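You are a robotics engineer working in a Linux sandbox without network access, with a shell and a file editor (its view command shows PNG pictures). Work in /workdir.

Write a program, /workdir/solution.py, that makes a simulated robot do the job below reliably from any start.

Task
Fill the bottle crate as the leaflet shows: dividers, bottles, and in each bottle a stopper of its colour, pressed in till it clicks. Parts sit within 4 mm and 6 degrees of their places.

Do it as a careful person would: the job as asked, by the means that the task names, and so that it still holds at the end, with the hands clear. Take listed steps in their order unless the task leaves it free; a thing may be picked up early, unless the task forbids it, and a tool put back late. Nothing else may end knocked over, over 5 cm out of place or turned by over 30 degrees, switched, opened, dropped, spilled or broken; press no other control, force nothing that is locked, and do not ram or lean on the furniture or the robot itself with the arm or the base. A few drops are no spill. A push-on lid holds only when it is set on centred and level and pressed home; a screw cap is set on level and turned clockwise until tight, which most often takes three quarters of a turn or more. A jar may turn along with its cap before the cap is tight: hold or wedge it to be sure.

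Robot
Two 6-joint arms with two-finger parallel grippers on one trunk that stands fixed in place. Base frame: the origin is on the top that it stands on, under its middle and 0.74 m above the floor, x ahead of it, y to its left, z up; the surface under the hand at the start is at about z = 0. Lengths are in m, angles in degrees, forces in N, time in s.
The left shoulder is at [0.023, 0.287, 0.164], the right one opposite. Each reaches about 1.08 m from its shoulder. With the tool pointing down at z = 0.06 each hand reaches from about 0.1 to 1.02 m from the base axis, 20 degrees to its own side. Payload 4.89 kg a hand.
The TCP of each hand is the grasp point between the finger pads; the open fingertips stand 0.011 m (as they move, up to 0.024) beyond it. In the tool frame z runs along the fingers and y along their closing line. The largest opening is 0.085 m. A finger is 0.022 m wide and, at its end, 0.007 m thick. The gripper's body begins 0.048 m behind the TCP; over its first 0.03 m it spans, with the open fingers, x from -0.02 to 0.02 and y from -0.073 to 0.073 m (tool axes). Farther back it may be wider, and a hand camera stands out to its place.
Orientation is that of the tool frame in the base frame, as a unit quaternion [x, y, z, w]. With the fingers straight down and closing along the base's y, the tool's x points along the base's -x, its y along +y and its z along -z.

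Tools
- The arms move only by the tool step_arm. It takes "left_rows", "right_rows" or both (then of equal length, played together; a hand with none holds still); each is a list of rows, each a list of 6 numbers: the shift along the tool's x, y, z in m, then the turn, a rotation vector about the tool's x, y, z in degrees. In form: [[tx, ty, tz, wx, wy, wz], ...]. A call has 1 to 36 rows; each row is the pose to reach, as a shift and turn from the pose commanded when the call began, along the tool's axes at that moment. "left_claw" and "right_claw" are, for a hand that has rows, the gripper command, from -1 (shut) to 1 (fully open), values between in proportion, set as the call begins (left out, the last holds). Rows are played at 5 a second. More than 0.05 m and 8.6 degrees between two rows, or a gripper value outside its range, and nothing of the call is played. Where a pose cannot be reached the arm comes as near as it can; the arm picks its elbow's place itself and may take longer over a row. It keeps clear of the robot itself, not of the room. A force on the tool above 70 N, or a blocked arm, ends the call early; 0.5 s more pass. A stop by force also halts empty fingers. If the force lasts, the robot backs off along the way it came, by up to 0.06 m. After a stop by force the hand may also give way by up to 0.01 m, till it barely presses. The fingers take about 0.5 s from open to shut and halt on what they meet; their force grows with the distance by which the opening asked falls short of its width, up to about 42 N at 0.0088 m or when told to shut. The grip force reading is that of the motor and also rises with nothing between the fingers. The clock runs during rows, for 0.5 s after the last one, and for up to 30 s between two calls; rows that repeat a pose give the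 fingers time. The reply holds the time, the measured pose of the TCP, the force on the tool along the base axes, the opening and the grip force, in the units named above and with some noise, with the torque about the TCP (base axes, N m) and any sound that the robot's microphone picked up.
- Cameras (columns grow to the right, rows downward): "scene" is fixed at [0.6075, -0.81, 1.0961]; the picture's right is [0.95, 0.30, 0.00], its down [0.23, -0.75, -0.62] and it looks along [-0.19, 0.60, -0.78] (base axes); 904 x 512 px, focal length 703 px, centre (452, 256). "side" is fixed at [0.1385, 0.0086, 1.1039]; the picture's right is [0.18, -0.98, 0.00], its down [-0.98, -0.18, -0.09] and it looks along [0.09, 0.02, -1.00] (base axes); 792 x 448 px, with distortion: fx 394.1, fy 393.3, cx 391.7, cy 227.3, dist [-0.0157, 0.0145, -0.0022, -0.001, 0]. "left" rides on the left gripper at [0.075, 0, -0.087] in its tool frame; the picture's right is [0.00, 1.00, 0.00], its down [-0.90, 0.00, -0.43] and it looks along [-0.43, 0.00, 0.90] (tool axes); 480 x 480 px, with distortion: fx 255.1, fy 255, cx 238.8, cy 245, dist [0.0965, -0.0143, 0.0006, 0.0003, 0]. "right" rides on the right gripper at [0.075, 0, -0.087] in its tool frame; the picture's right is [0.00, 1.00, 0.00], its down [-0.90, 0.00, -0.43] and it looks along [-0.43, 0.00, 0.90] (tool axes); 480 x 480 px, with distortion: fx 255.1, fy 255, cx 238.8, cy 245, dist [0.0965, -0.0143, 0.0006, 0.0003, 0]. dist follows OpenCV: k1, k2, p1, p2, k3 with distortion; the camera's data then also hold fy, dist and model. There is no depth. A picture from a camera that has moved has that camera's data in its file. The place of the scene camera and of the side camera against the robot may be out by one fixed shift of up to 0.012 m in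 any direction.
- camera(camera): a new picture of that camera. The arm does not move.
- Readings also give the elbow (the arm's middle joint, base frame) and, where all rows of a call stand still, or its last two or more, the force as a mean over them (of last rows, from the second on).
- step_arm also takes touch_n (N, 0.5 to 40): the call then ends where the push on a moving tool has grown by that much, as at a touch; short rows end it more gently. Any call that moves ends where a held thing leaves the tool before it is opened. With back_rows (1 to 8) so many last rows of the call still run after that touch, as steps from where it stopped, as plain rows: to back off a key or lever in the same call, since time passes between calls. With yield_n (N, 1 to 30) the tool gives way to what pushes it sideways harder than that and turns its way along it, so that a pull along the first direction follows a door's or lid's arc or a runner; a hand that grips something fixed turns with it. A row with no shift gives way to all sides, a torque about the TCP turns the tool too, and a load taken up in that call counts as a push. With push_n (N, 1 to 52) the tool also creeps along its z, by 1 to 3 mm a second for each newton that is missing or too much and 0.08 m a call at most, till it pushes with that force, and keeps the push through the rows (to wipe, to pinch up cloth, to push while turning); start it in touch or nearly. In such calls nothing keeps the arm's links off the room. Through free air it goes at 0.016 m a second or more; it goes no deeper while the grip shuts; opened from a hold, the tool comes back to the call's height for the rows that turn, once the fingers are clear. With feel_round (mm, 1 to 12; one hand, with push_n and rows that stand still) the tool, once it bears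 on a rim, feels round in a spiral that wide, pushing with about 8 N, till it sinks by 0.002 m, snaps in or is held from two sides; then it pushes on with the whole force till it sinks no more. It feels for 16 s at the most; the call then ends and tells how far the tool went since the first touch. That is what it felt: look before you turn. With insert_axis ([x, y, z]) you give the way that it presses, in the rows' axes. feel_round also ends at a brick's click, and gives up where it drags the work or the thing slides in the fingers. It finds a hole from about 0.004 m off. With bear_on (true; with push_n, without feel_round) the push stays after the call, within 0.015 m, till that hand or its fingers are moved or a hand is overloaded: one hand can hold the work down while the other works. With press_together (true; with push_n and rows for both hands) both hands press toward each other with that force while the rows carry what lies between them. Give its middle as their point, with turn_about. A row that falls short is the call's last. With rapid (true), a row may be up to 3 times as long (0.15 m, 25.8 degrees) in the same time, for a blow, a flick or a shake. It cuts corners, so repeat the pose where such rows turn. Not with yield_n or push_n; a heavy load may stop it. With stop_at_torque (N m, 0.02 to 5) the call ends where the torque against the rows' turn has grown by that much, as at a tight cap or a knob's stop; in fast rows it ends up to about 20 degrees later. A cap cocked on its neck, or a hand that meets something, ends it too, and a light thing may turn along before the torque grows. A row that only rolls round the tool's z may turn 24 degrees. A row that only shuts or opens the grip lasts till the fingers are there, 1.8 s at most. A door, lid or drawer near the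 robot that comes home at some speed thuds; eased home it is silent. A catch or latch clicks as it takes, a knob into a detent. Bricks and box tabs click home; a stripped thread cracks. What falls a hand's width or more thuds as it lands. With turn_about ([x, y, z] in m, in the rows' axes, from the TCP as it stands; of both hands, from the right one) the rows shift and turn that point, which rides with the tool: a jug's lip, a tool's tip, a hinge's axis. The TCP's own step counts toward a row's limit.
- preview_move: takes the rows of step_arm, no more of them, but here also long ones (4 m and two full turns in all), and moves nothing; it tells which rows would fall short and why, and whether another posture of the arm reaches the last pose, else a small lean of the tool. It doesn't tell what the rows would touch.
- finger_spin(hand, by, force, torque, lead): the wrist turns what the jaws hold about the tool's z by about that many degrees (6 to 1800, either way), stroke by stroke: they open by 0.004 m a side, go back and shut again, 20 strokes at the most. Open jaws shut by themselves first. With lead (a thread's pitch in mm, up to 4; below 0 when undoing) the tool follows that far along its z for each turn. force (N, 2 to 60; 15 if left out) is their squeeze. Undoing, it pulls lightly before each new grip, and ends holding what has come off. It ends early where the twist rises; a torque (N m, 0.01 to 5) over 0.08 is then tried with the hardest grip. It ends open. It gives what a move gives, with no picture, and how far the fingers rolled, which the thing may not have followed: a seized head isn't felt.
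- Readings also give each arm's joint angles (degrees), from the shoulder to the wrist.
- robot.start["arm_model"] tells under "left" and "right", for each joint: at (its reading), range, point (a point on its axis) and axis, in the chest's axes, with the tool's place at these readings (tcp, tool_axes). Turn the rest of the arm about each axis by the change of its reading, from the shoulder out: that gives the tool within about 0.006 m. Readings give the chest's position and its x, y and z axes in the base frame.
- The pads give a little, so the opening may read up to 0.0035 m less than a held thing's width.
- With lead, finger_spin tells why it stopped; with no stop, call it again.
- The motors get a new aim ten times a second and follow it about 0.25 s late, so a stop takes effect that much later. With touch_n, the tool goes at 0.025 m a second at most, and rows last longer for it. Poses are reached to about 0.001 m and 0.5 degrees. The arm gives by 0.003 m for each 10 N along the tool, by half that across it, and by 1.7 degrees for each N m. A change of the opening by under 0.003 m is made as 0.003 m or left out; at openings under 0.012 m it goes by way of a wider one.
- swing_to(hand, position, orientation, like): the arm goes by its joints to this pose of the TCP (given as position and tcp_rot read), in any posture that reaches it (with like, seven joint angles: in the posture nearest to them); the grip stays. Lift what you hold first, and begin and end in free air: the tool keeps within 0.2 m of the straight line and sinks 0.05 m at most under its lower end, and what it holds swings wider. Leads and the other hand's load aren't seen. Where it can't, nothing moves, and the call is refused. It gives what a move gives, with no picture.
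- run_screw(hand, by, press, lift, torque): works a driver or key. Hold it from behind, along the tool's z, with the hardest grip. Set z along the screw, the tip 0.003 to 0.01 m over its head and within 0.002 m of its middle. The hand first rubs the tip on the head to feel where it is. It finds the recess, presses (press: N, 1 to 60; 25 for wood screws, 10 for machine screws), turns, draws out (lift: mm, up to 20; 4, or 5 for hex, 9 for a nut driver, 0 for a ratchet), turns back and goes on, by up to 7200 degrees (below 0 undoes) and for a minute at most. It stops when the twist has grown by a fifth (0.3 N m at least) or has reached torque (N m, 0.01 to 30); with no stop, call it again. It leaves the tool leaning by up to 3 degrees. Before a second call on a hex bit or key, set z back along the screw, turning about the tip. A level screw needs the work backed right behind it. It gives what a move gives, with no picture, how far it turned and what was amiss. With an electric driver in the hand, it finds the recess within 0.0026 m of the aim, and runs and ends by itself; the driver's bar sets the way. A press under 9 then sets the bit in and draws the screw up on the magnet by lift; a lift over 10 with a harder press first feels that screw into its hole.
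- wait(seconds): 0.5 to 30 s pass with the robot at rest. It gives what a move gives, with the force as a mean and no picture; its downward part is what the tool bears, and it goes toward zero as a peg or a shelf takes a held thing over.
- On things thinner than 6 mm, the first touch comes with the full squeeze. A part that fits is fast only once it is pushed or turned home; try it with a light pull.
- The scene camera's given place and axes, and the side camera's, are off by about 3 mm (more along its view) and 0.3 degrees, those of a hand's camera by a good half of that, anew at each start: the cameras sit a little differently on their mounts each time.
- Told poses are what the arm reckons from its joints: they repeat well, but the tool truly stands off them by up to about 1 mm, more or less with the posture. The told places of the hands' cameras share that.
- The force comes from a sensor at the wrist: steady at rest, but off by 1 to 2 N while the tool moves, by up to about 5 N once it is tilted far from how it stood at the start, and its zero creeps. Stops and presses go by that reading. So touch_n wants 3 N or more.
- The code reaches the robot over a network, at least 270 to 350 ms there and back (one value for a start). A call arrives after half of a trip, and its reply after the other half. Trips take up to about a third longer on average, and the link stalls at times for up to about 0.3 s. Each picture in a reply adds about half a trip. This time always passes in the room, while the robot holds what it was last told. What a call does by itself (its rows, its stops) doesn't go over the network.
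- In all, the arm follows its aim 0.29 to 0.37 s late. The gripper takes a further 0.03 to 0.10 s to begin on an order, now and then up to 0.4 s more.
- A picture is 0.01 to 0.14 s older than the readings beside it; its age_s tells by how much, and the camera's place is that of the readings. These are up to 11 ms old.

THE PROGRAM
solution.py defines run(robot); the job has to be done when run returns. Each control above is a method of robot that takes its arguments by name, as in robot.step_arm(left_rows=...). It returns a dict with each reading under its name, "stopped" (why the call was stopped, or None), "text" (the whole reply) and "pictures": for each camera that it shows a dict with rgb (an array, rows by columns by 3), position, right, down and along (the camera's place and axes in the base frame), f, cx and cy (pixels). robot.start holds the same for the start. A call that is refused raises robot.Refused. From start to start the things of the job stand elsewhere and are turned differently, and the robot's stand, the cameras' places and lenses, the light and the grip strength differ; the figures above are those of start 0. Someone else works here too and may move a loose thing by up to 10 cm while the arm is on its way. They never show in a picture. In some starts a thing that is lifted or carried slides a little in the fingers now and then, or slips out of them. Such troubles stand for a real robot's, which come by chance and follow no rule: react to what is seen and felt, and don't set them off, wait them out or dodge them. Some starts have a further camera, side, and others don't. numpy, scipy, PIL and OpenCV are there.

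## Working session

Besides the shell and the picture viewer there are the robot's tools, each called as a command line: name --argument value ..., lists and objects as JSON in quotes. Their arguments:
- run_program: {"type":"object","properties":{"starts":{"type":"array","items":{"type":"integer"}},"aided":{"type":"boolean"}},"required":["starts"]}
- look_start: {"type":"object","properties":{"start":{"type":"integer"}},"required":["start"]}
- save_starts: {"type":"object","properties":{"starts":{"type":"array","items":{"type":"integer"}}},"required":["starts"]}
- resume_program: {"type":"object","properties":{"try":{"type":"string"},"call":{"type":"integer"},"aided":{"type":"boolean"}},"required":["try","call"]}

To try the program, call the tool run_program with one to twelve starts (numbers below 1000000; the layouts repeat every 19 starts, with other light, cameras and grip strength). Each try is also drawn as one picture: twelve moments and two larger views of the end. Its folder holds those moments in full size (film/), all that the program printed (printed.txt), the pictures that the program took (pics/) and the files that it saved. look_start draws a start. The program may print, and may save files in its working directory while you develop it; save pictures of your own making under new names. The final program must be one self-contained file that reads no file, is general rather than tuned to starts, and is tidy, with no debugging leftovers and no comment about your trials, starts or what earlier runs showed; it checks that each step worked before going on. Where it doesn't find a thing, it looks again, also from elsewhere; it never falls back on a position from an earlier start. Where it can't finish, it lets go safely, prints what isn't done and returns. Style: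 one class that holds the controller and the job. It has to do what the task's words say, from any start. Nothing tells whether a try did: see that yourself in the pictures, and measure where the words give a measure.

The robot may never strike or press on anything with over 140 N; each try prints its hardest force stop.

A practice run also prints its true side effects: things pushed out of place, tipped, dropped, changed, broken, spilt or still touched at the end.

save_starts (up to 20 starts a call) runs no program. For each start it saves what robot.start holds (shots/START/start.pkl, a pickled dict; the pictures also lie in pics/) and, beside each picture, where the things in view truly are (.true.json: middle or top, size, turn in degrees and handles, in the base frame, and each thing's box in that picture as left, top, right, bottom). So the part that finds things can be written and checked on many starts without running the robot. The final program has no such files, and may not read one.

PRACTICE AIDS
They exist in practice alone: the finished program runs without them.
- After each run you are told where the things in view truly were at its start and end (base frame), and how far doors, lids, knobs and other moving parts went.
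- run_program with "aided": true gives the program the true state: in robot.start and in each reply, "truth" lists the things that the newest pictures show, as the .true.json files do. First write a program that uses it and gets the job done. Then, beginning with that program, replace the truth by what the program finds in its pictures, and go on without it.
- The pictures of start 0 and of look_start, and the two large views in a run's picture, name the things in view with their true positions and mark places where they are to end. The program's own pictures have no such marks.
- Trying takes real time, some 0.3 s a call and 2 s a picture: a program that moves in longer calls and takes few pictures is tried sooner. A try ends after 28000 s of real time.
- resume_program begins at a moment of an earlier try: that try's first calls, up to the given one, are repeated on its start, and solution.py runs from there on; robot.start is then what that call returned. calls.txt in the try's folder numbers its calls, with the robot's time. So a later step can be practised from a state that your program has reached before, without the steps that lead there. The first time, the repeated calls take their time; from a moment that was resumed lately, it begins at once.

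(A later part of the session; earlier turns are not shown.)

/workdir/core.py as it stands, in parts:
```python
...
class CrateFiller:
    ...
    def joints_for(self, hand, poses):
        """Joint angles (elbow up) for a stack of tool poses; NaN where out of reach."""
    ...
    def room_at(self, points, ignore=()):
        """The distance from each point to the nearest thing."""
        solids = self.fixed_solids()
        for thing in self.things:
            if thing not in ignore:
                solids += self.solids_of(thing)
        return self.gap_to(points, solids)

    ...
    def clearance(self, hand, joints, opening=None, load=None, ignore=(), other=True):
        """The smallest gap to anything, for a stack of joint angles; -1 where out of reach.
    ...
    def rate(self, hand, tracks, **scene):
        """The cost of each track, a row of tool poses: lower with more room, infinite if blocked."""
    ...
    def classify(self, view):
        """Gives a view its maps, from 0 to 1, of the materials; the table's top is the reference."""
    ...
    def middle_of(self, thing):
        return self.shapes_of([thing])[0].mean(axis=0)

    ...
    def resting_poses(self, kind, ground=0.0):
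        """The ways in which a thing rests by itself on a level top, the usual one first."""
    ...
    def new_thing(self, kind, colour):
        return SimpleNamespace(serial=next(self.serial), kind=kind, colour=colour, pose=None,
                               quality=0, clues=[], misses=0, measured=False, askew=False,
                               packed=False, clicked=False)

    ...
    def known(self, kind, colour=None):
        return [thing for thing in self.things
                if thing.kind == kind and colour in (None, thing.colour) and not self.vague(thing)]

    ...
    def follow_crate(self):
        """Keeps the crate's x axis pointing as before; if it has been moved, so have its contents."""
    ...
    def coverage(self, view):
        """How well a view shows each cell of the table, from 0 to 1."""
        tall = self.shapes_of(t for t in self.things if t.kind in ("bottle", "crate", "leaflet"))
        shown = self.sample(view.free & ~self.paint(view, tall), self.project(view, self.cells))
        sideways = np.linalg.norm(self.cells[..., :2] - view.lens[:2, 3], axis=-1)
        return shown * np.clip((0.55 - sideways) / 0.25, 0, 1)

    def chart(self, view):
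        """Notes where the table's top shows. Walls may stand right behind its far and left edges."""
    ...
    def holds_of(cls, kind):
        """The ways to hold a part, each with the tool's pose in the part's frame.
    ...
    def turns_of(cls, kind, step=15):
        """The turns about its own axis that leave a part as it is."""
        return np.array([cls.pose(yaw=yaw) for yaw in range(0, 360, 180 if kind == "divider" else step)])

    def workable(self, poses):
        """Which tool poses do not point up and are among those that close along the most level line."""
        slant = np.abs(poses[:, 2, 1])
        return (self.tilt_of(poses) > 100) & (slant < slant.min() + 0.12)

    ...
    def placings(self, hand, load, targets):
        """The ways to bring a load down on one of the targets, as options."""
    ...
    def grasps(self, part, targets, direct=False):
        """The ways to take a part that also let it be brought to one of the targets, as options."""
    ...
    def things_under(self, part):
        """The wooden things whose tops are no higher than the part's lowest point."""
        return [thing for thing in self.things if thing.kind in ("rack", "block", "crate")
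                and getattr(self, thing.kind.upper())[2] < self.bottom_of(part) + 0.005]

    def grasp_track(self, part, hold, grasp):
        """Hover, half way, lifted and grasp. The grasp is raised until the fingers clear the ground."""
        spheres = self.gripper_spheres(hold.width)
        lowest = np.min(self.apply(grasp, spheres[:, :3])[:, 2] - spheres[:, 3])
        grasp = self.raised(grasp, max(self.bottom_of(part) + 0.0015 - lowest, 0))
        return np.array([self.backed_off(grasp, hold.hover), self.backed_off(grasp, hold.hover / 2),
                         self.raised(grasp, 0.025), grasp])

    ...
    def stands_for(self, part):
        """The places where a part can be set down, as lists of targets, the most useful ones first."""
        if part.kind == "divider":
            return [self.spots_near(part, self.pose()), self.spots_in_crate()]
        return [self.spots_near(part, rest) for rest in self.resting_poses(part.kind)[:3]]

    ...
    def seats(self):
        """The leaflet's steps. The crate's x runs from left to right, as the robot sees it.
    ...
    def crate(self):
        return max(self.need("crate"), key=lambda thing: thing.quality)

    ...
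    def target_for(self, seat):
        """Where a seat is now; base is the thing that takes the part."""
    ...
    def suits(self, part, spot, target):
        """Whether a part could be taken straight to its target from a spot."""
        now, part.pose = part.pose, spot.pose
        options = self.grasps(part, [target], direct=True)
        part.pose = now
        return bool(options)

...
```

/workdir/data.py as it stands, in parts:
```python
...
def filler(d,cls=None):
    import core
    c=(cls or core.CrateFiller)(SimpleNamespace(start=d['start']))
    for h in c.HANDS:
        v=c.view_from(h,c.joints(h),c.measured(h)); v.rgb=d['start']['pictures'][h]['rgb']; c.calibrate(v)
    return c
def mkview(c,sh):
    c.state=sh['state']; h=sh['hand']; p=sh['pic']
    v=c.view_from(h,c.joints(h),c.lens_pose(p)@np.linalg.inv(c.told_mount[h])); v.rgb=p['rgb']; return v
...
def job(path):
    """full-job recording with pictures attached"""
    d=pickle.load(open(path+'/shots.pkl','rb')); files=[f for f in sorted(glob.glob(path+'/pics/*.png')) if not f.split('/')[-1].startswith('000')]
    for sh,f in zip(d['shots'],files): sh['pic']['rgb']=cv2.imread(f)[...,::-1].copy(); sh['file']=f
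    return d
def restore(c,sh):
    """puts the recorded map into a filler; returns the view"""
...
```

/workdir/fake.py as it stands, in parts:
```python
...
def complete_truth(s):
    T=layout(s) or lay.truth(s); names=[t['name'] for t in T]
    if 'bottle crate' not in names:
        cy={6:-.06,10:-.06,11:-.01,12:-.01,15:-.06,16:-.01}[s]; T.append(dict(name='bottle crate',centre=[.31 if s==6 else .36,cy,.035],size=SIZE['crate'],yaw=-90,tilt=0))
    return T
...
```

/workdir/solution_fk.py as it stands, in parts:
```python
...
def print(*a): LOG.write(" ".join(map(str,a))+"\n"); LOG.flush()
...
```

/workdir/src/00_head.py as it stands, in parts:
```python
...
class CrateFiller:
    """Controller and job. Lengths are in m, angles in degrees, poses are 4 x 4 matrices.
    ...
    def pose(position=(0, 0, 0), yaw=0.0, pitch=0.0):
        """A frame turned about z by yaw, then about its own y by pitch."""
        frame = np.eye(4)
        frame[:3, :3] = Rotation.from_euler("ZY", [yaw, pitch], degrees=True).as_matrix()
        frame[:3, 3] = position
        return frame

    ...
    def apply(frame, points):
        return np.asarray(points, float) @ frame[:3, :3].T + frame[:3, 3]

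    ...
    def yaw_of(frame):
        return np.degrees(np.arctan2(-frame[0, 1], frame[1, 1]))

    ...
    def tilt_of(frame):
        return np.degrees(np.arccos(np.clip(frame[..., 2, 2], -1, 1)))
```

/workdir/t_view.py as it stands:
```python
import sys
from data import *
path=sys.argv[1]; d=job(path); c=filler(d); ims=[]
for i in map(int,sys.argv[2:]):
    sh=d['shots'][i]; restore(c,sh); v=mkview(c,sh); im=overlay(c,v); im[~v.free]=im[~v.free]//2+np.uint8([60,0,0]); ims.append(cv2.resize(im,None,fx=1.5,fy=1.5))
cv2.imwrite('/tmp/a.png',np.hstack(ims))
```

```bash
cd /workdir && grep -n "" runs/040_start58/log.txt | sed -n '140,400p' | grep -E "drag|askew|Trying|new|gone|push_n|touch_n" | cut -c1-170 | head -90; sed -n 228,250p src/50_job.py
```

```text
144:      new  divider#596 [0.483, -0.089] askew err [1.6, -7.1, 22.0] tilt 87.4/90 dyaw 77.1 
147:      askew  divider#596 [0.483, -0.082] 2 err [2.9, 0.1, 2.3] tilt 87.3/90 dyaw 15.1
150:      askew  divider#596 [0.481, -0.083] 3 err [2.1, -0.1, 1.8] tilt 88.5/90 dyaw -27.0
151:  drag divider [0.481, -0.083, 0.004]
153:    #135 t323.8 r n23 {'touch_n': 3} [0.4735, -0.0354, 0.0304] e [0.1, -0.0, -1.4, 0.1, 0.2, -0.0] F [0.2, 0.6, 0.9] T [-0.08, 0.02, 0.0] w 0.0 head pan, tilt: [13.5,
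154:    #136 t329.0 r n20 {'push_n': 4} [0.512, -0.0032, 0.0305] e [-0.2, 0.1, -0.1, 0.0, 0.0, 0.0] F [-1.5, -1.6, 3.8] T [0.01, -0.03, -0.02] w 0.0 head pan, tilt: [13.5
157:      askew  divider#596 [0.511, -0.05] 4 err [2.3, 0.3, 0.3] tilt 90.3/90 dyaw -18.5
158:Trying again: no divider can be reached.
163:      new  divider#683 [0.508, -0.057] askew err [-0.8, -6.5, 16.3] tilt 95.5/90 dyaw -40.4 
166:      askew  divider#683 [0.51, -0.05] 2 err [2.3, 0.3, 0.3] tilt 90.1/90 dyaw 3.9
169:      askew  divider#683 [0.51, -0.05] 3 err [2.4, 0.4, 0.2] tilt 90.2/90 dyaw -22.8
170:  drag divider [0.51, -0.05, 0.003]
172:    #152 t366.7 r n23 {'touch_n': 3} [0.5021, -0.0026, 0.0304] e [-0.5, 0.5, -3.5, -0.0, -0.2, -0.3] F [0.1, 0.1, 1.4] T [0.0, 0.0, 0.0] w 0.0 head pan, tilt: [13.5, 
173:    #153 t371.9 r n20 {'push_n': 4} [0.4638, -0.0346, 0.0304] e [0.0, 0.1, -0.0, -0.1, 0.0, 0.1] F [1.3, 1.8, 4.3] T [0.01, -0.04, -0.01] w 0.0 head pan, tilt: [13.5,
176:      askew  divider#683 [0.501, -0.059] 4 err [-1.3, 4.7, 7.4] tilt 87.3/90 dyaw 48.3
177:Trying again: no divider can be reached.
182:      new  divider#765 [0.503, -0.071] askew err [-0.6, -7.4, 20.7] tilt 91.9/90 dyaw -73.9 
185:      askew  divider#765 [0.504, -0.063] 2 err [2.0, 0.9, 0.7] tilt 89.8/90 dyaw -51.1
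188:      askew  divider#765 [0.504, -0.063] 3 err [2.0, 0.9, 0.7] tilt 89.8/90 dyaw -51.1
189:  drag divider [0.504, -0.063, 0.004]
192:    #172 t416.5 l n22 {'touch_n': 3} [0.498, -0.0152, 0.0294] e [0.0, 0.0, -1.8, 0.3, 0.2, 0.0] F [0.2, 0.3, 0.1] T [-0.07, 0.02, -0.01] w 0.0 head pan, tilt: [13.5, 
193:    #173 t421.6 l n20 {'push_n': 4} [0.4602, -0.0471, 0.0294] e [-0.4, 0.4, -0.0, -0.1, 0.0, -0.1] F [1.8, 1.4, 2.8] T [0.0, 0.06, 0.01] w 0.0 head pan, tilt: [13.5, 
196:      askew  divider#765 [0.49, -0.07] 4 err [0.5, 1.1, 3.4] tilt 85.3/90 dyaw -8.4
197:Trying again: no divider can be reached.
202:      new  divider#843 [0.491, -0.08] askew err [3.0, -9.4, 15.9] tilt 88.3/90 dyaw -79.7 
205:      askew  divider#843 [0.491, -0.071] 2 err [1.9, -0.5, 0.9] tilt 89.0/90 dyaw -18.8
208:      askew  divider#843 [0.491, -0.07] 3 err [1.9, 0.7, 0.4] tilt 89.8/90 dyaw 53.8
209:  drag divider [0.491, -0.07, 0.003]
211:    #189 t460.3 l n23 {'touch_n': 3} [0.485, -0.0223, 0.0296] e [-0.3, 0.1, -2.4, -0.1, -0.2, -0.3] F [-0.1, 0.7, -0.4] T [-0.12, -0.02, -0.01] w 0.0 head pan, tilt: 
212:    #190 t465.5 l n20 {'push_n': 4} [0.5229, -0.0544, 0.0291] e [0.4, 0.2, 0.5, -0.1, 0.1, 0.0] F [-0.8, 2.7, 3.3] T [-0.15, 0.14, -0.03] w 0.0 head pan, tilt: [13.5,
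215:      askew  divider#843 [0.52, -0.091] 4 err [0.8, 0.3, 1.8] tilt 89.9/90 dyaw 85.7
216:Trying again: no divider can be reached.
227:      new  divider#998 [0.506, -0.089] askew err [-12.7, 2.1, 32.6] tilt 90.1/90 dyaw 89.2 
230:      askew  divider#998 [0.515, -0.027] 2 err [1.0, -0.2, 2.4] tilt 88.6/90 dyaw -44.0
233:      askew  divider#998 [0.515, -0.027] 3 err [1.2, 0.3, 6.1] tilt 92.0/90 dyaw 64.3
234:  drag divider [0.515, -0.027, 0.01]
236:    #218 t528.5 l n26 {'touch_n': 3} [0.5183, -0.0752, 0.0327] e [-0.0, -0.5, -0.4, 0.2, -0.1, -0.2] F [0.3, 0.7, 0.6] T [-0.12, 0.04, -0.01] w 0.0 head pan, tilt: [1
239:      askew  divider#998 [0.52, -0.091] 4 err [0.9, -0.2, 1.8] tilt 89.2/90 dyaw 47.5
240:Trying again: no divider can be reached.
245:      new  divider#1075 [0.52, -0.097] askew err [0.6, -6.5, 22.1] tilt 78.5/90 dyaw 42.7 
248:      askew  divider#1075 [0.515, -0.027] 2 err [1.8, 0.5, 4.1] tilt 92.5/90 dyaw 42.7
251:      askew  divider#1075 [0.52, -0.091] 3 err [1.7, -0.3, 3.0] tilt 88.5/90 dyaw 51.6
252:  drag divider [0.52, -0.091, 0.005]
254:    #234 t567.7 l n24 {'touch_n': 3} [0.5168, -0.0441, 0.031] e [-0.7, -0.4, -0.8, 0.1, -0.0, 0.2] F [-0.1, 0.2, 0.3] T [-0.06, -0.01, -0.03] w 0.0 head pan, tilt: [1
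257:      askew  divider#1075 [0.52, -0.09] 4 err [1.2, 0.5, 0.4] tilt 89.9/90 dyaw 70.7
258:Trying again: no divider can be reached.
263:      new  divider#1154 [0.52, -0.096] askew err [0.2, -5.7, 19.6] tilt 88.4/90 dyaw 78.7 
266:      askew  divider#1154 [0.521, -0.092] 2 err [1.6, -1.5, 6.1] tilt 87.1/90 dyaw 52.6
269:      askew  divider#1154 [0.521, -0.091] 3 err [2.2, -0.1, 4.7] tilt 90.1/90 dyaw -89.7
270:  drag divider [0.521, -0.091, 0.008]
272:    #250 t607.6 l n25 {'touch_n': 3} [0.5169, -0.0445, 0.032] e [1.2, 0.5, -0.5, 0.0, 0.3, 0.0] F [-0.1, 0.4, 0.9] T [-0.07, -0.02, -0.02] w 0.0 head pan, tilt: [13.5
275:      askew  divider#1154 [0.52, -0.09] 4 err [1.1, 1.1, 0.2] tilt 90.0/90 dyaw 87.0
276:Trying again: no divider can be reached.
281:      new  divider#1240 [0.52, -0.095] askew err [-0.1, -4.4, 17.5] tilt 92.1/90 dyaw -69.8 
284:      askew  divider#1240 [0.52, -0.091] 2 err [1.3, -0.8, 4.5] tilt 82.8/90 dyaw 2.6
287:      askew  divider#1240 [0.521, -0.09] 3 err [1.5, 0.3, 3.3] tilt 87.7/90 dyaw 38.7
288:  drag divider [0.521, -0.09, 0.005]
291:    #268 t651.1 r n24 {'touch_n': 3} [0.5172, -0.0428, 0.0304] e [-0.7, 1.3, 0.3, 0.2, -0.1, 0.3] F [-1.0, 0.2, 1.8] T [-0.06, -0.09, 0.01] w 0.0 head pan, tilt: [13.
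294:      askew  divider#1240 [0.521, -0.09] 3 err [1.5, 0.3, 3.3] tilt 87.7/90 dyaw 38.7
295:Trying again: no divider can be reached.
300:      new  divider#1328 [0.521, -0.101] askew err [-0.1, -10.2, 23.7] tilt 89.9/90 dyaw -88.7 
303:      askew  divider#1328 [0.52, -0.092] 2 err [1.6, -1.6, 4.7] tilt 83.8/90 dyaw -11.5
306:      askew  divider#1328 [0.521, -0.092] 3 err [2.8, -0.8, 2.5] tilt 86.9/90 dyaw -13.3
307:  drag divider [0.521, -0.092, 0.004]
309:    #284 t695.4 r n23 {'touch_n': 3} [0.5193, -0.0443, 0.0305] e [1.3, -1.4, -0.4, 0.3, -0.0, 0.3] F [-0.9, 0.8, 1.8] T [-0.12, -0.13, -0.01] w 0.0 head pan, tilt: [1
312:      askew  divider#1328 [0.518, -0.094] 4 err [2.5, -1.5, 1.5] tilt 87.8/90 dyaw -7.7
313:Trying again: no divider can be reached.
318:      new  divider#1431 [0.514, -0.102] askew err [-0.5, -10.4, 29.4] tilt 74.4/90 dyaw 39.8 
321:      askew  divider#1431 [0.517, -0.094] 2 err [1.9, -1.0, 3.5] tilt 92.0/90 dyaw -3.9
324:      askew  divider#1431 [0.517, -0.094] 3 err [2.3, -1.2, 1.0] tilt 89.0/90 dyaw -25.0
325:  drag divider [0.517, -0.094, 0.003]
328:    #303 t738.6 l n23 {'touch_n': 3} [0.5137, -0.0467, 0.0293] e [-0.5, 0.5, -1.2, 0.2, -0.1, 0.0] F [0.3, 0.0, 0.9] T [-0.01, 0.04, -0.04] w 0.0 head pan, tilt: [13.
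329:    #304 t743.7 l n20 {'push_n': 4} [0.464, -0.0474, 0.0293] e [-0.7, 0.2, 0.0, -0.3, 0.1, 0.2] F [2.6, 0.1, 4.7] T [0.01, 0.04, -0.03] w 0.0 head pan, tilt: [13.5, 6
332:      gone  divider#1431 [0.517, -0.094] notruth
333:Trying again: no divider can be reached.
338:      new  divider#1512 [0.453, -0.105] askew err [3.7, -9.2, 18.0] tilt 80.5/90 dyaw -24.7 
341:      askew  divider#1512 [0.451, -0.096] 2 err [1.0, 0.3, 1.7] tilt 87.1/90 dyaw -2.9
344:      askew  divider#1512 [0.45, -0.095] 3 err [0.8, 1.1, 1.3] tilt 88.1/90 dyaw 0.0
345:  drag divider [0.45, -0.095, 0.003]
347:    #320 t785.2 l n23 {'touch_n': 3} [0.4478, -0.046, 0.0295] e [-0.7, -1.3, -0.9, 0.4, 0.3, 0.0] F [0.7, 0.7, 0.5] T [-0.11, 0.09, -0.04] w 0.0 head pan, tilt: [13.5
348:    #321 t790.3 l n20 {'push_n': 4} [0.4971, -0.0467, 0.0291] e [0.6, 0.8, 0.4, -0.1, -0.2, 0.0] F [-2.0, 0.0, 5.1] T [0.03, 0.13, -0.02] w 0.0 head pan, tilt: [13.5,
351:      askew  divider#1512 [0.489, -0.097] 4 err [0.8, 0.6, 0.4] tilt 89.3/90 dyaw -5.2
352:Trying again: no divider can be reached.
357:      new  divider#1609 [0.487, -0.111] askew err [-0.5, -13.1, 19.7] tilt 88.6/90 dyaw 37.3 
360:      askew  divider#1609 [0.488, -0.099] 2 err [1.4, -0.8, 1.1] tilt 88.4/90 dyaw 2.3
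363:      askew  divider#1609 [0.488, -0.099] 3 err [1.4, -0.6, 0.9] tilt 88.8/90 dyaw 0.6
364:  drag divider [0.488, -0.099, 0.003]
366:    #337 t826.6 r n23 {'touch_n': 3} [0.4878, -0.0517, 0.0305] e [0.6, -2.5, -2.5, 0.2, 0.3, 0.1] F [-0.7, 0.6, 1.0] T [-0.1, -0.08, 0.0] w 0.0 head pan, tilt: [13.5,
367:    #338 t831.8 r n20 {'push_n': 4} [0.5351, -0.035, 0.0303] e [0.3, -0.4, 0.2, -0.0, 0.0, 0.0] F [-1.8, -0.2, 3.9] T [-0.08, -0.12, 0.02] w 0.0 head pan, tilt: [13.5
370:      askew  divider#1609 [0.536, -0.083] 4 err [2.6, -0.8, 1.9] tilt 88.9/90 dyaw 41.3
            place = option.target.pose @ option.turn
            goal = self.goal_for(option, place)
            if goal is not None:
                self.move(hand, self.raised(goal, option.target.hover - 0.015))
                self.feel(hand, self.raised(goal, -0.006), 0.002, 4)
                self.set_fingers(hand, load.hold.width + 0.0065)
                return self.release(hand, place)
        self.feel(hand, self.raised(self.aim[hand], -0.005 - self.bottom_of(load.thing)), 0.005, 4)
        self.held[hand] = None
        self.set_fingers(hand, load.hold.opening)
        self.move(hand, self.backed_off(self.aim[hand], load.hold.hover))
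        self.lose(hand, load, "had to be let go where it was")

    def ways_out(self, part, ignore):
        """The best shifts that take a part toward the open, and their costs."""
        spheres = self.part_spheres(part)
        centres = self.apply(part.pose, spheres[:, :3])
        shifts = np.array([self.pose(yaw=yaw)[:3, 0] for yaw in range(0, 360, 20)]) * 0.05
        rooms = np.array([self.room_at(centres + share * shifts[:, None], ignore) - spheres[:, 3]
                          for share in (0.2, 0.5, 1)])
        goal = self.spots_near(part, self.pose())[0].pose[:3, 3]
        costs = 2 * np.linalg.norm(self.middle_of(part) + shifts - goal, axis=1)
        costs -= 20 * np.minimum(rooms.min(axis=2), 0.03).sum(axis=0)
```

```bash
cd /workdir && export OMP_NUM_THREADS=1 && cat fake.py | head -70; cat fk; cat t_div.py | head -40; cat src/30_find.py | sed -n 1,110p
```

```text
"""kinematic stand-in for planner tests: python3 fake.py starts...  (>=100: random layouts)"""
import sys,pickle,os,numpy as np,copy,time
from types import SimpleNamespace as NS
from scipy.spatial.transform import Rotation as R
sys.path.insert(0,'/workdir')
import lay,data
class Refused(Exception): pass
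SIZE=dict(crate=[.204,.142,.07],block=[.17,.118,.02],rack=[.1,.096,.026],leaflet=[.42,.193,.265],bottle=[.05,.05,.15],stopper=[.03,.03,.03],divider=[.127,.006,.064])
def layout(s):
    if os.path.exists(f'/workdir/layouts/{s}.pkl'): return pickle.load(open(f'/workdir/layouts/{s}.pkl','rb'))
    return data.alltruth(data.load(s)) if s in data.runs() else None
class Fake:
    fake=1; Refused=Refused
    def __init__(s,S,start,truth):
        s.start=start; s.k=S.Truth(NS(start=start)); s.state={k:v for k,v in start.items() if k not in('pictures','truth')}
        s.cmd={h:s.k.measured(h) for h in s.k.HANDS}; s.T=[]; s.held={}; s.t=0; s.mingap=1
        import inspect,textwrap,types
        ns=dict(np=np); exec(textwrap.dedent(inspect.getsource(S.CrateFiller.joints_for)).replace('< 68','< 74').replace('low + 3','low').replace('high - 3','high'),ns); s.k.loose_joints=types.MethodType(ns['joints_for'],s.k)
        for t in truth:
            kind,col,P=s.k.parse(t); x=s.k.add(kind,col,P); x.name=t['name']; x.size=t['size']
        s.k.walls=np.array([.80,s.k.known('crate')[0].pose[1,3]+.68])
    def step_arm(s,**k):
        h='left' if 'left_rows' in k else 'right'; rows=np.array(k[h+'_rows']); c=s.k
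        stop='touch_n' in k and s.state[h+'_gripper_width']<.003 and h not in s.held
        if stop: rows=rows[:-2]
        P=np.array([s.cmd[h]]+[c.displaced(s.cmd[h],r) for r in rows])
        for a,b in zip(P,P[1:]):
            o=c.offset(a,b)
            if np.linalg.norm(o[:3])>.05 or np.linalg.norm(o[3:])>8.6: raise Refused('row too long')
        q=c.loose_joints(h,P); text=''
        if np.isnan(q).any(): raise Exception('unreachable row')
        if np.abs(np.diff(q,axis=0)).max()>40: print('JUMP',h,np.round(q))
        s.cmd[h]=P[-1]; s.t+=len(rows)*.2+1
        st=s.state=dict(s.state); c.state=st
        if h+'_claw' in k:
            w=(k[h+'_claw']+1)/2*.085; s.held.pop(h,None)
            if w<.003:
                for x in c.things:
                    pt={'bottle':.145,'stopper':.022,'divider':.048}.get(x.kind)
                    if pt is None: continue
                    l=np.linalg.solve(P[-1],x.pose@[0,0,pt,1])
                    if abs(l[0])<(.06 if x.kind=='divider' else .012) and abs(l[1])<.008 and -.03<l[2]<.05 and st[h+'_gripper_width']>x.size[1]*.5+.012 and 'n' not in k and len(rows)==3:
                        s.held[h]=(x,np.linalg.solve(P[-1],x.pose)); w=.006 if x.kind=='divider' else .03
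            st[h+'_gripper_width']=w
        if h in s.held: s.held[h][0].pose=P[-1]@s.held[h][1]
        if len(rows)>3 and 'touch_n' not in k and 'push_n' not in k and np.linalg.norm(rows[-1][:3])>.1:
            g=c.clearance(h,q[1:],load=h in s.held and NS(thing=s.held[h][0],grip=s.held[h][1]) or None).min()
            if g<s.mingap: s.mingap=g
            if g<0:
                L=h in s.held and NS(thing=s.held[h][0],grip=s.held[h][1]) or None; W=c.walls; c.walls=np.array([9,9]); g2=c.clearance(h,q[1:],load=L).min(); g3=c.clearance(h,q[1:],load=L,other=None).min(); c.walls=W
                who=[x.name for x in c.things if c.clearance(h,q[1:],load=L,ignore=[x]).min()>g+1e-4]
                sys.modules[type(c).__module__].print('HIT',h,round(g,3),'nowalls',round(g2,3),'noother',round(g3,3),who,W,np.round(q[[0,-1]]).tolist())
        if k.get('push_n',0)>20: text='heard: snap'
        st.update({h+'_position':np.round(P[-1][:3,3],4).tolist(),h+'_tcp_rot':R.from_matrix(P[-1][:3,:3]).as_quat().tolist(),h+'_joint angles':np.insert(q[-1],2,0).tolist(),'stopped':'touch' if stop else None,'text':text,'t':round(s.t,1)})
        return st
    def preview_move(s,**k): return dict(text='ok')
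    def camera(s,camera):
        c=s.k; h=camera; v=c.view_from(h,c.joints(h),s.cmd[h]); T=[]; s.t+=.6
        for x in c.things:
            if x.kind in('bottle','stopper','divider') and not any(x is y[0] for y in s.held.values()) and x.pose[2,3]<.002 and c.tilt_of(x.pose)<10: x.pose[2,3]=0
            if x.kind in('bottle','stopper','divider') and not any(x is y[0] for y in s.held.values()): x.pose[2,3]-=min(0,np.concatenate(c.shapes_of([x]))[:,2].min())
            m=c.apply(x.pose,[0,0,x.size[2]/2]); pts=np.r_[[m],c.shapes_of([x])[0] if x.kind in('leaflet','crate') else [m]]
            if c.sample(v.free,c.project(v,pts)[None]).max()>.5:
                tilt=int(round(c.tilt_of(x.pose))); T.append(dict(name=x.name,centre=m.tolist(),size=x.size,yaw=float(c.yaw_of(x.pose)),tilt=tilt,dir=np.degrees(np.arctan2(x.pose[1,2],x.pose[0,2]))))
        return dict(pictures={h:dict(position=v.lens[:3,3],right=v.lens[:3,0],down=v.lens[:3,1],along=v.lens[:3,2],rgb=None)},truth=T)
def complete_truth(s):
    T=layout(s) or lay.truth(s); names=[t['name'] for t in T]
    if 'bottle crate' not in names:
        cy={6:-.06,10:-.06,11:-.01,12:-.01,15:-.06,16:-.01}[s]; T.append(dict(name='bottle crate',centre=[.31 if s==6 else .36,cy,.035],size=SIZE['crate'],yaw=-90,tilt=0))
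    return T
#!/bin/bash
cd /workdir; export OMP_NUM_THREADS=1; ./mk truth; cp solution.py solution_fk.py
if [ $# = 0 ]; then set -- $(seq 0 18); fi
echo "$@" | tr ' ' '\n' | xargs -P2 -I{} sh -c 'timeout 150 python3 fake.py {} || echo {} TIMEOUT' 2>&1 | sort -n | sed -e 's/, cream bottle, .*green stopper//' | cut -c1-230
import re,sys,glob,numpy as np
for f in sorted(sum((glob.glob(f'runs/{r}_start*/log.txt') for r in sys.argv[1:]),[])):
    L=open(f).read().split('\n')
    for i,l in enumerate(L):
        if l.startswith('  measure_load divider') and L[i-1].startswith('  measure crate') and 'err' in l and 'err' in L[i-1]:
            g=lambda s:np.array(eval(re.search(r'err (\[.*?\])',s).group(1))); y=lambda s:float(re.search(r'dyaw (\S+)',s).group(1))
            rows=[]
            for m in L[i+1:]:
                if not m.startswith('    #') or 'claw' in m: break
                rows.append(m)
            if not rows: continue
            pos=lambda m:eval(re.search(r'\} (\[.*?\])',m).group(1))
            h=rows[0].split()[2]; p=pos(rows[0]); lean=re.search(r'lean (\d+)',[x for x in L[:i] if x.startswith('  pick')][-1]).group(1)
            st=[(re.search(r'row (\d+)',m).group(1),round(pos(m)[2]*1e3,1),round(pos(m)[1]*1e3,1)) for m in rows if "'touch_n': 4" in m and 'TOUCH' in m]
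            print(f[5:-8].replace('_start','/'),h,'lean',lean,'near' if p[0]<.355 else 'far ','rel',np.round(g(l)-g(L[i-1]),1).tolist(),'dyaw %.1f'%(y(l)-y(L[i-1])),re.search(r'tilt \S+',l).group(0),st)

    # ------------------------------------------------------------------ shapes

    @staticmethod
    def lathe(rings, count=40):
        turns = np.linspace(0, 2 * np.pi, count, endpoint=False)
        return np.array([(r * np.cos(t), r * np.sin(t), z) for r, z in rings for t in turns])

    @staticmethod
    def box(size, left=-0.5, right=0.5, low=0):
        return size * np.array(list(itertools.product((left, right), (-0.5, 0.5), (low, 1))))

    @classmethod
    @functools.cache
    def pieces_of(cls, kind, colour):
        """A thing as convex pieces, each (corners, material); the first one is the main one."""
        if kind == "bottle":
            return [(cls.lathe(cls.BOTTLE_BODY, 16), "milk" if colour == "cream" else colour),
                    (cls.lathe(cls.BOTTLE_NECK, 16), "paper")]
        if kind == "stopper":
            return [(cls.lathe(cls.STOPPER_HEAD, 16), colour), (cls.lathe(cls.STOPPER_SHANK, 16), "wood")]
        if kind == "divider":
            return [(cls.box(cls.DIVIDER, *part), "divider")
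                    for part in ((-0.5, 0.5, 0.5), (-0.5, -0.03), (0.03, 0.5))]
        if kind == "leaflet":
            shares = np.linspace(0, 1, 5)
            return [(cls.LEAFLET * [(x - 0.5, y - 0.5, z) for x in shares for y in shares
                                    for z in (0, y)], "paper")]
        return [(cls.box(getattr(cls, kind.upper())), "wood")]

    def shapes_of(self, things):
        return [self.apply(thing.pose, corners) for thing in things
                for corners, _ in self.pieces_of(thing.kind, thing.colour)]

    def middle_of(self, thing):
        return self.shapes_of([thing])[0].mean(axis=0)

    def bottom_of(self, thing):
        return np.concatenate(self.shapes_of([thing]))[:, 2].min()

    def resting_poses(self, kind, ground=0.0):
        """The ways in which a thing rests by itself on a level top, the usual one first."""
        if kind == "stopper":
            rests = (0, 0), (0.015, 90), (0.03, 180), (0.0065, self.STOPPER_LYING_TILT)
            return [self.pose((0, 0, ground + height), 0, tilt) for height, tilt in rests]
        if kind == "divider":
            on_end = self.pose((-self.DIVIDER[2] / 2, 0, ground + self.DIVIDER[0] / 2), 0, 90)
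            flat = self.pose((0, 0, ground + 0.003), 0, 90) @ self.pose(yaw=90)
            return [self.pose((0, 0, self.RACK_FLOOR)), flat, on_end]
        lying = self.pose((0, 0, ground + 0.025), 0, 90)
        return [self.pose((0, 0, ground)), lying][:1 + (kind == "bottle")]

    def ground_under(self, points):
        """The height of the level top that lies under each point: the table's or a wooden thing's."""
        heights = np.zeros(np.shape(points)[:-1])
        for thing in self.known("block") + self.known("rack") + self.known("crate"):
            size = getattr(self, thing.kind.upper())
            own = self.apply(np.linalg.inv(thing.pose), points)
            heights = np.where(np.all(np.abs(own[..., :2]) < size[:2] / 2, axis=-1), size[2], heights)
        return heights

    # ------------------------------------------------------------------ finding things by their outlines

    def clues(self, view, thing):
        """What a view says for each of a thing's materials, pixel by pixel, from -1 to 1.

        Pixels that the robot or another known thing accounts for say nothing. For a thing that lies
        askew they say a little against it, as it may just as well be in front.
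        """
        others = [t for t in self.things if t is not thing
                  and (t.kind != "stopper" or thing.kind == "stopper" or t.packed or t in self.loads())]
        covered = np.uint8(self.paint(view, self.shapes_of(others)))
        covered = view.free & cv2.dilate(covered, np.ones((3, 3))).astype(bool)
        open_view = view.free & view.over_table & ~covered
        votes = []
        for _, material in self.pieces_of(thing.kind, thing.colour):
            alike = [t for t in others if t.kind == "leaflet" or any(
                {m, material} <= self.PALE or m == material
                for _, m in self.pieces_of(t.kind, t.colour))]
            claimed = cv2.dilate(np.uint8(self.paint(view, self.shapes_of(alike))), np.ones((5, 5)))
            own = view.maps[material] * (view.free & (claimed == 0))
            own *= view.over_table | (material not in self.PALE)
            doubt = 0.25 * thing.askew * covered * (1 - view.maps[material])
            votes.append(np.float32(own - view.maps["table"] * open_view - doubt))
        return SimpleNamespace(view=view, votes=votes, covered=covered,
                               known=open_view | (np.abs(votes[0]) > 0.5 - 0.3 * thing.askew))

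    def outlines(self, view, thing, poses):
        """For each pose: a window of the picture, and the number of the piece seen at each of its pixels."""
        pieces = [corners @ poses[:, :3, :3].transpose(0, 2, 1) + poses[:, None, :3, 3]
                  for corners, _ in self.pieces_of(thing.kind, thing.colour)]
        eye, size = view.lens[:3, 3], np.array(view.free.shape[::-1])
        orders = np.argsort([-np.linalg.norm(piece.mean(axis=1) - eye, axis=1) for piece in pieces], axis=0)
        pixels = [self.project(view, piece) for piece in pieces]
        lows = np.clip(np.min([p.min(axis=1) for p in pixels], axis=0) - 7, 0, size - 1).astype(int)
        highs = np.clip(np.max([p.max(axis=1) for p in pixels], axis=0) + 8, 1, size).astype(int)
        for index, (low, high) in enumerate(zip(lows, highs)):
            labels = np.zeros((high - low)[::-1], np.uint8)
            for piece in orders[:, index]:
                self.fill(labels, pixels[piece][index] - low, int(piece) + 1)
            yield (slice(low[1], high[1]), slice(low[0], high[0])), labels

    def support(self, thing, poses, clues):
        """The sum of the votes within a thing's outline, for each pose."""
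        return np.sum([[sum(np.einsum("ij,ij->", votes[window], labels == piece)
                            for piece, votes in enumerate(clue.votes, 1))
                        for window, labels in self.outlines(clue.view, thing, poses)]
                       for clue in clues], axis=0)

    def judge(self, thing, clue):
```

```bash
cd /workdir && export OMP_NUM_THREADS=1 && cat > t_pocket.py <<'E'
import sys
from data import *
path=sys.argv[1]; d=job(path); c=filler(d)
N=int(sys.argv[2])
for sh in d['shots'][:N+1]:
    v=mkview(c,sh); c.classify(v); c.chart(v); c.unseen*=1-0.8*c.coverage(v)
restore(c,d['shots'][N])
for t in c.things: print(t.kind,t.colour,np.round(c.middle_of(t),3),round(c.tilt_of(t.pose)),t.packed)
part=[t for t in c.known('divider') if not t.packed][0]
seat=c.seats()[1]; target=c.target_for(seat)
print('walls',c.walls)
import time
for name,spots in zip(('near','crate'),c.stands_for(part)):
    t0=time.time(); o=c.grasps(part,spots); print(name,len(spots),'grasps',len(o),'suits',[c.suits(part,s,target) for s in spots] if name=='crate' else '',time.time()-t0)
ignore=[part,*c.things_under(part)]
for hand in c.HANDS:
  for hold in c.holds_of('divider'):
    poses=part.pose@c.turns_of('divider')@hold.tool; poses=poses[c.workable(poses)]
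    if not len(poses): continue
    tracks=np.array([c.grasp_track(part,hold,p) for p in poses])
    costs=c.rate(hand,tracks,opening=hold.opening,ignore=ignore)
    rise=tracks[:,-1,2,3]-poses[:,2,3]
    who=[]
    for tr in tracks:
        q=c.joints_for(hand,tr); g=c.clearance(hand,q,hold.opening,ignore=ignore,other=None).min()
        who.append((round(g,3),[x.kind+(x.colour or '') for x in c.things if x not in ignore and c.clearance(hand,q,hold.opening,ignore=[y for y in c.things if y is not x],other=None).min()<0.003 and g>-1]))
    load=SimpleNamespace(thing=part,hold=hold,grip=np.linalg.inv(hold.tool))
    pl=[np.round(min([o.cost for o in c.placings(hand,load,s)],default=9e9),2) for s in c.stands_for(part)]
    if hold.width>0.01: print(hand,hold.lean,np.round(180-c.tilt_of(poses)),np.round(costs,2),np.round(rise,3),who,pl)
E
python3 t_pocket.py runs/040_start58 20; python3 t_view.py runs/040_start58 19 23
```

```text
bottle red [0.179 0.383 0.073] 0 False
bottle red [0.419 0.319 0.073] 0 False
bottle green [0.218 0.147 0.073] 0 False
bottle green [0.325 0.29  0.073] 0 False
crate None [0.363 0.09  0.035] 0 False
bottle cream [0.237 0.331 0.073] 0 False
stopper cream [ 0.385 -0.06   0.024] 0 False
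stopper red [0.214 0.02  0.024] 0 False
bottle cream [ 0.209 -0.077  0.073] 0 False
block None [ 0.316 -0.185  0.01 ] 0 False
stopper cream [ 0.52  -0.258  0.024] 0 False
stopper green [ 0.1   -0.114  0.024] 0 False
stopper green [0.489 0.108 0.024] 0 False
leaflet None [0.633 0.219 0.066] 0 False
rack None [ 0.521 -0.14   0.013] 0 False
stopper red [ 0.61  -0.033  0.024] 0 False
divider None [0.367 0.121 0.056] 0 True
divider None [ 0.512 -0.025  0.006] 88 False
walls [0.79 0.75]
near 40 grasps 0 suits  0.04369521141052246
crate 4 grasps 0 suits [False, True, True, True] 0.35401105880737305
left -75 [15.] [inf] [0.005] [(np.float64(-0.009), ['crate', 'rack'])] [np.float64(9000000000.0), np.float64(1.73)]
left -45 [45.] [inf] [0.008] [(np.float64(-0.02), ['crate', 'bottlecream', 'rack'])] [np.float64(9000000000.0), np.float64(1.05)]
left 45 [45.] [inf] [0.008] [(np.float64(-0.064), ['bottlered', 'bottlered', 'bottlegreen', 'bottlegreen', 'crate', 'bottlecream', 'stoppercream', 'stopperred', 'bottlecream', 'block', 'stoppercream', 'stoppergreen', 'stoppergreen', 'leaflet', 'rack', 'stopperred', 'divider'])] [np.float64(9000000000.0), np.float64(0.97)]
left 75 [15.] [inf] [0.005] [(np.float64(-0.011), ['leaflet'])] [np.float64(9000000000.0), np.float64(1.51)]
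right -75 [15.] [inf] [0.005] [(np.float64(-0.009), ['crate', 'rack'])] [np.float64(9000000000.0), np.float64(1.75)]
right -45 [45.] [inf] [0.008] [(np.float64(-0.02), ['crate', 'bottlecream', 'rack'])] [np.float64(9000000000.0), np.float64(1.09)]
right 45 [45.] [inf] [0.008] [(np.float64(-1.0), [])] [np.float64(9000000000.0), np.float64(0.99)]
right 75 [15.] [inf] [0.005] [(np.float64(-0.011), ['leaflet'])] [np.float64(9000000000.0), np.float64(1.52)]
```

View /tmp/a.png

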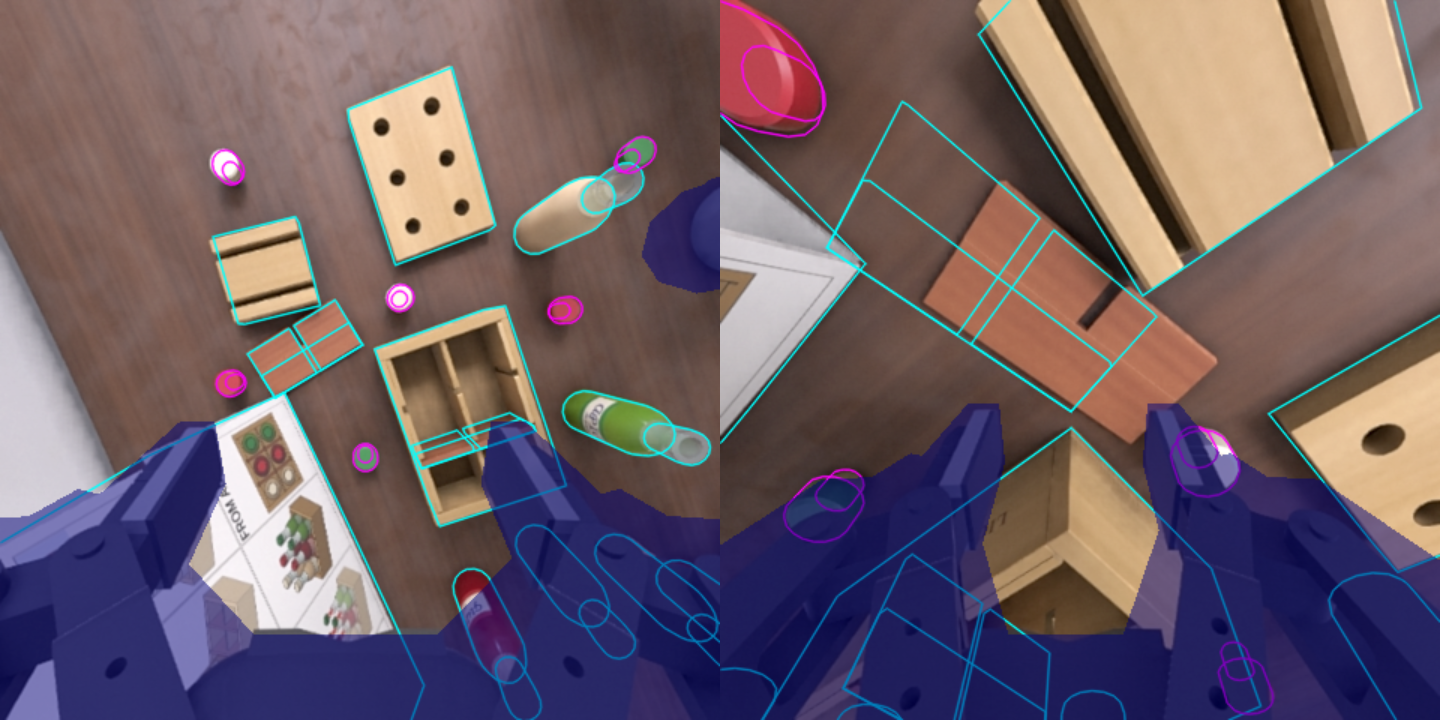

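```bash
cd /workdir && export OMP_NUM_THREADS=1 && cp -r src v/src_ctx11 && sed -n 70,120p fake.py; sed -n 1,40p src/dev_truth.py
```

```text
    return T
if __name__=='__main__':
    import solution_fk as S
    for s in map(int,sys.argv[1:]):
        start=pickle.load(open(f'/workdir/shots/{s%19}/start.pkl','rb')); t0=time.process_time()
        S.LOG=open(f'/workdir/v/fake{s}.txt','w'); f=Fake(S,start,complete_truth(s)); c=S.run(f); L=open(f'/workdir/v/fake{s}.txt').read().split('\n')
        first=[i for i,l in enumerate(L) if l.startswith('STEP')]
        print(s,'t',c.state['t'],'cpu %.0f'%(time.process_time()-t0),'survey pics',sum('picture' in l for l in L[:first[0] if first else None]),'mingap %.3f'%f.mingap,'put_down',sum('put_down' in l for l in L),sorted({l for l in L if l.startswith(('Trying','Not done','CRASH'))}),flush=True)

import pickle, time, traceback, builtins
LOG=open("log.txt","w")
def print(*a): LOG.write(" ".join(map(str,a))+"\n"); LOG.flush()
def r3(v,n=3): return np.round(np.array(v,float),n).tolist()
class Spy:
    """logs calls, keeps pictures"""
    def __init__(s,robot):
        s.r=robot; s.start=robot.start; s.Refused=robot.Refused; s.shots=[]; s.truth=robot.start.get('truth'); s.c=None; s.n=0; s.state=robot.start
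    def step_arm(s,**k):
        r=s.r.step_arm(**k); s.n+=1; s.state=r
        h='left' if 'left_rows' in k else 'right'
        extra=[l for l in r['text'].split('\n') if not re.match(r'(t:|left|right|chest|truth)',l)]
        o={a:b for a,b in k.items() if 'rows' not in a}
        tgt=s.c.displaced(s.c.aim[h],np.array(k[h+'_rows'][-1])); m=s.c.pose(r[h+'_position']); m[:3,:3]=Rotation.from_quat(r[h+'_tcp_rot']).as_matrix()
        print(f"    #{s.n} t{r['t']} {h[0]} n{len(k[h+'_rows'])}",{a:round(b,2) for a,b in o.items()},r[h+'_position'],'e',r3(s.c.offset(tgt,m)*[1e3,1e3,1e3,1,1,1],1),'F',r[h+'_wrist_force'],'w',r[h+'_gripper_width'],' | '.join(extra)[:300])
        return r
    def camera(s,camera):
        r=s.r.camera(camera=camera); s.n+=1; s.truth=r.get('truth'); c=s.c
        p=dict(r['pictures'][camera]); 
        p['rgb']=None
        L=c.held[camera]
        s.shots.append(dict(n=s.n,hand=camera,pic=p,truth=s.truth,tag=getattr(c,'tag',''),caller=[f.name for f in traceback.extract_stack()[-4:-1]],
            state={k:v for k,v in c.state.items() if k not in('pictures','truth','arm_model','text')},
            things=[(t.kind,t.colour,t.pose.copy(),t.serial) for t in c.things],held=L and (L.thing.serial,L.grip.copy()),mount=c.mount[camera].copy()))
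        print(f"    #{s.n} picture {len(s.shots)-1} {camera}")
        return r
    def preview_move(s,**k):
        r=s.r.preview_move(**k); s.n+=1
        if 'short' in r['text']: print('    PREVIEW',r['text'][:20],r['text'][r['text'].find('('):][:150])
        return r
    def __getattr__(s,k): return getattr(s.r,k)
def add(s,kind,colour,P):
    x=s.new_thing(kind,colour); x.pose=P; s.things.append(x); return x
class Logged:
    add=add
    def complete(s,seat):
        s.tag=f"{seat.kind} {seat.colour} {r3(seat.pose[:2,3])}"; print('STEP',s.tag,'cpu %.0f'%time.process_time()); return super().complete(seat)
    def pick(s,options): print('  pick'); return super().pick(options)
    def insert(s,*a): print('  insert'); return super().insert(*a)
```

```bash
cd /workdir && export OMP_NUM_THREADS=1 && cat src/dev_truth_only.py | head -30; cat > scene.py <<'E'
import pickle,numpy as np,importlib
from types import SimpleNamespace as NS
import fake
from scipy.spatial.transform import Rotation as R
def build(s,mod='core'):
    core=importlib.import_module(mod)
    start=pickle.load(open(f'/workdir/shots/{s%19}/start.pkl','rb')); c=core.CrateFiller(NS(start=start))
    for t in fake.complete_truth(s):
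        w=t['name'].split(); kind=w[-1]; col=w[0] if kind in('bottle','stopper') else None
        x=c.new_thing(kind,col); x.pose=c.pose(np.array(t['centre'])-[0,0,t['size'][2]/2],t['yaw']); x.quality=1; x.measured=True
        if kind=='stopper': x.pose[2,3]=0
        c.things.append(x)
    c.follow_crate(); cy=c.crate().pose[1,3]
    c.walls=np.array([.79,cy+.66]); c.table_edges=np.array([[-.03,cy-.7],[.81,cy+.68]]); c.unseen*=0
    return c
def flat_cases(c,rng,n):
    """yields after laying one divider flat somewhere between rack and crate"""
    D=c.known('divider'); rack=c.known('rack')[0]; crate=c.crate(); home=[d.pose.copy() for d in D]; k=0
    while k<n:
        second=k%2; D[1].pose=crate.pose@c.seats()[0].pose if second else home[1]; D[1].packed=bool(second)
        u=rng.uniform(0,1); p=rack.pose[:3,3]*(1-u)+crate.pose[:3,3]*u+rng.normal(size=3)*[.06,.06,0]
        yaw=c.yaw_of(home[0])+(rng.normal()*25 if rng.uniform()<.7 else rng.uniform(0,180))+180*rng.integers(2)
        P=c.pose((p[0],p[1],0),yaw+90)@c.resting_poses('divider')[1]; D[0].pose=P; P[:2,3]+=(p-c.apply(P,(0,0,.032)))[:2]
        pts=c.apply(P,[(x,0,z) for x in np.linspace(-.0635,.0635,9) for z in np.linspace(0,.064,5)])
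        if c.room_at(pts,[D[0]]).min()<.001: continue
        D[0].askew=True; k+=1; yield D[0],c.target_for(c.seats()[second])
E
cat > t_flat.py <<'E'
import sys,time
from scene import *
tot=np.zeros(2)
for s in map(int,sys.argv[1:]):
    c=build(s); rng=np.random.default_rng(s); ok=[]
    for part,target in flat_cases(c,rng,16):
        ok.append(any(c.grasps(part,[p for p in spots]) for spots in c.stands_for(part)))
    tot+=sum(ok),len(ok); print(s,sum(ok),end=' | ',flush=True)
print(tot)
E
time python3 t_flat.py $(seq 0 18)
```

```text
LYING={(0.28,-0.41):-83,(0.43,-0.25):-10,(0.26,-0.18):90}
class Truth(Logged,CrateFiller):
    def parse(s,t):
        w=t['name'].split(); kind=w[-1]; colour=w[0] if kind in('bottle','stopper') else None
        P=s.pose(t['centre'],t['yaw'])
        if kind=='stopper' and t['tilt']>30:
            P=s.pose(t['centre'],t.get('dir',LYING.get(tuple(np.round(t['centre'][:2],2)),t['yaw'])),t['tilt'])
        if kind in('crate','leaflet') and t['yaw']>0: P=s.pose(t['centre'],t['yaw']-180)
        return kind,colour,P@s.pose((0,0,-t['size'][2]/2))
    def study(s,view):
        view.seen=[]; s.view=view
        for t in s.robot.truth:
            kind,colour,P=s.parse(t)
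            if kind=='crate': s.walls=np.maximum(s.walls,[0.75,P[1,3]+0.64]); s.table_edges=np.array([[-.03,P[1,3]-.66],[.79,P[1,3]+.66]])
            c=[x for x in s.known(kind,colour) if x not in view.seen]
            d=[np.linalg.norm(x.pose[:3,3]-P[:3,3]) for x in c]
            full=len(s.known(kind,colour))>=(2 if kind in('bottle','stopper','divider') else 1)
            if c and (min(d)<0.03 or full):
                x=c[int(np.argmin(d))]
                if kind in('bottle','stopper','divider') and t['tilt']<30:
                    k=(s.yaw_of(x.pose)-t['yaw'])
                    P=P@s.pose(yaw=k if kind!='divider' else 180*round(k/180))
                if kind=='stopper' and t['tilt']>150: P=s.pose(P[:3,3],s.yaw_of(x.pose),180)
                held=any(l and l.thing is x for l in s.held.values())
                if min(d)>0.003 or (held and t['tilt']>2): print('  MOVED' if not held else '  SLID',t['name'],r3(x.pose[:3,3],4),'->',r3(P[:3,3]),'tilt',t['tilt'],'yaw',t['yaw'])
                if held: view.load=P,t
                else: x.pose=P
            else: x=s.add(kind,colour,P); print('  new',t['name'],t['centre'],t['tilt'])
            view.seen.append(x)
    def calibrate(s,view): pass
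0 8 | 1 5 | 2 2 | 3 10 | 4 7 | 5 2 | 6 7 | 7 7 | 8 7 | 9 7 | 10 7 | 11 6 | 12 12 | 13 6 | 14 8 | 15 9 | 16 9 | 17 7 | 18 0 | [126. 304.]
real	0m43.728s
user	0m43.385s
sys	0m0.280s
```

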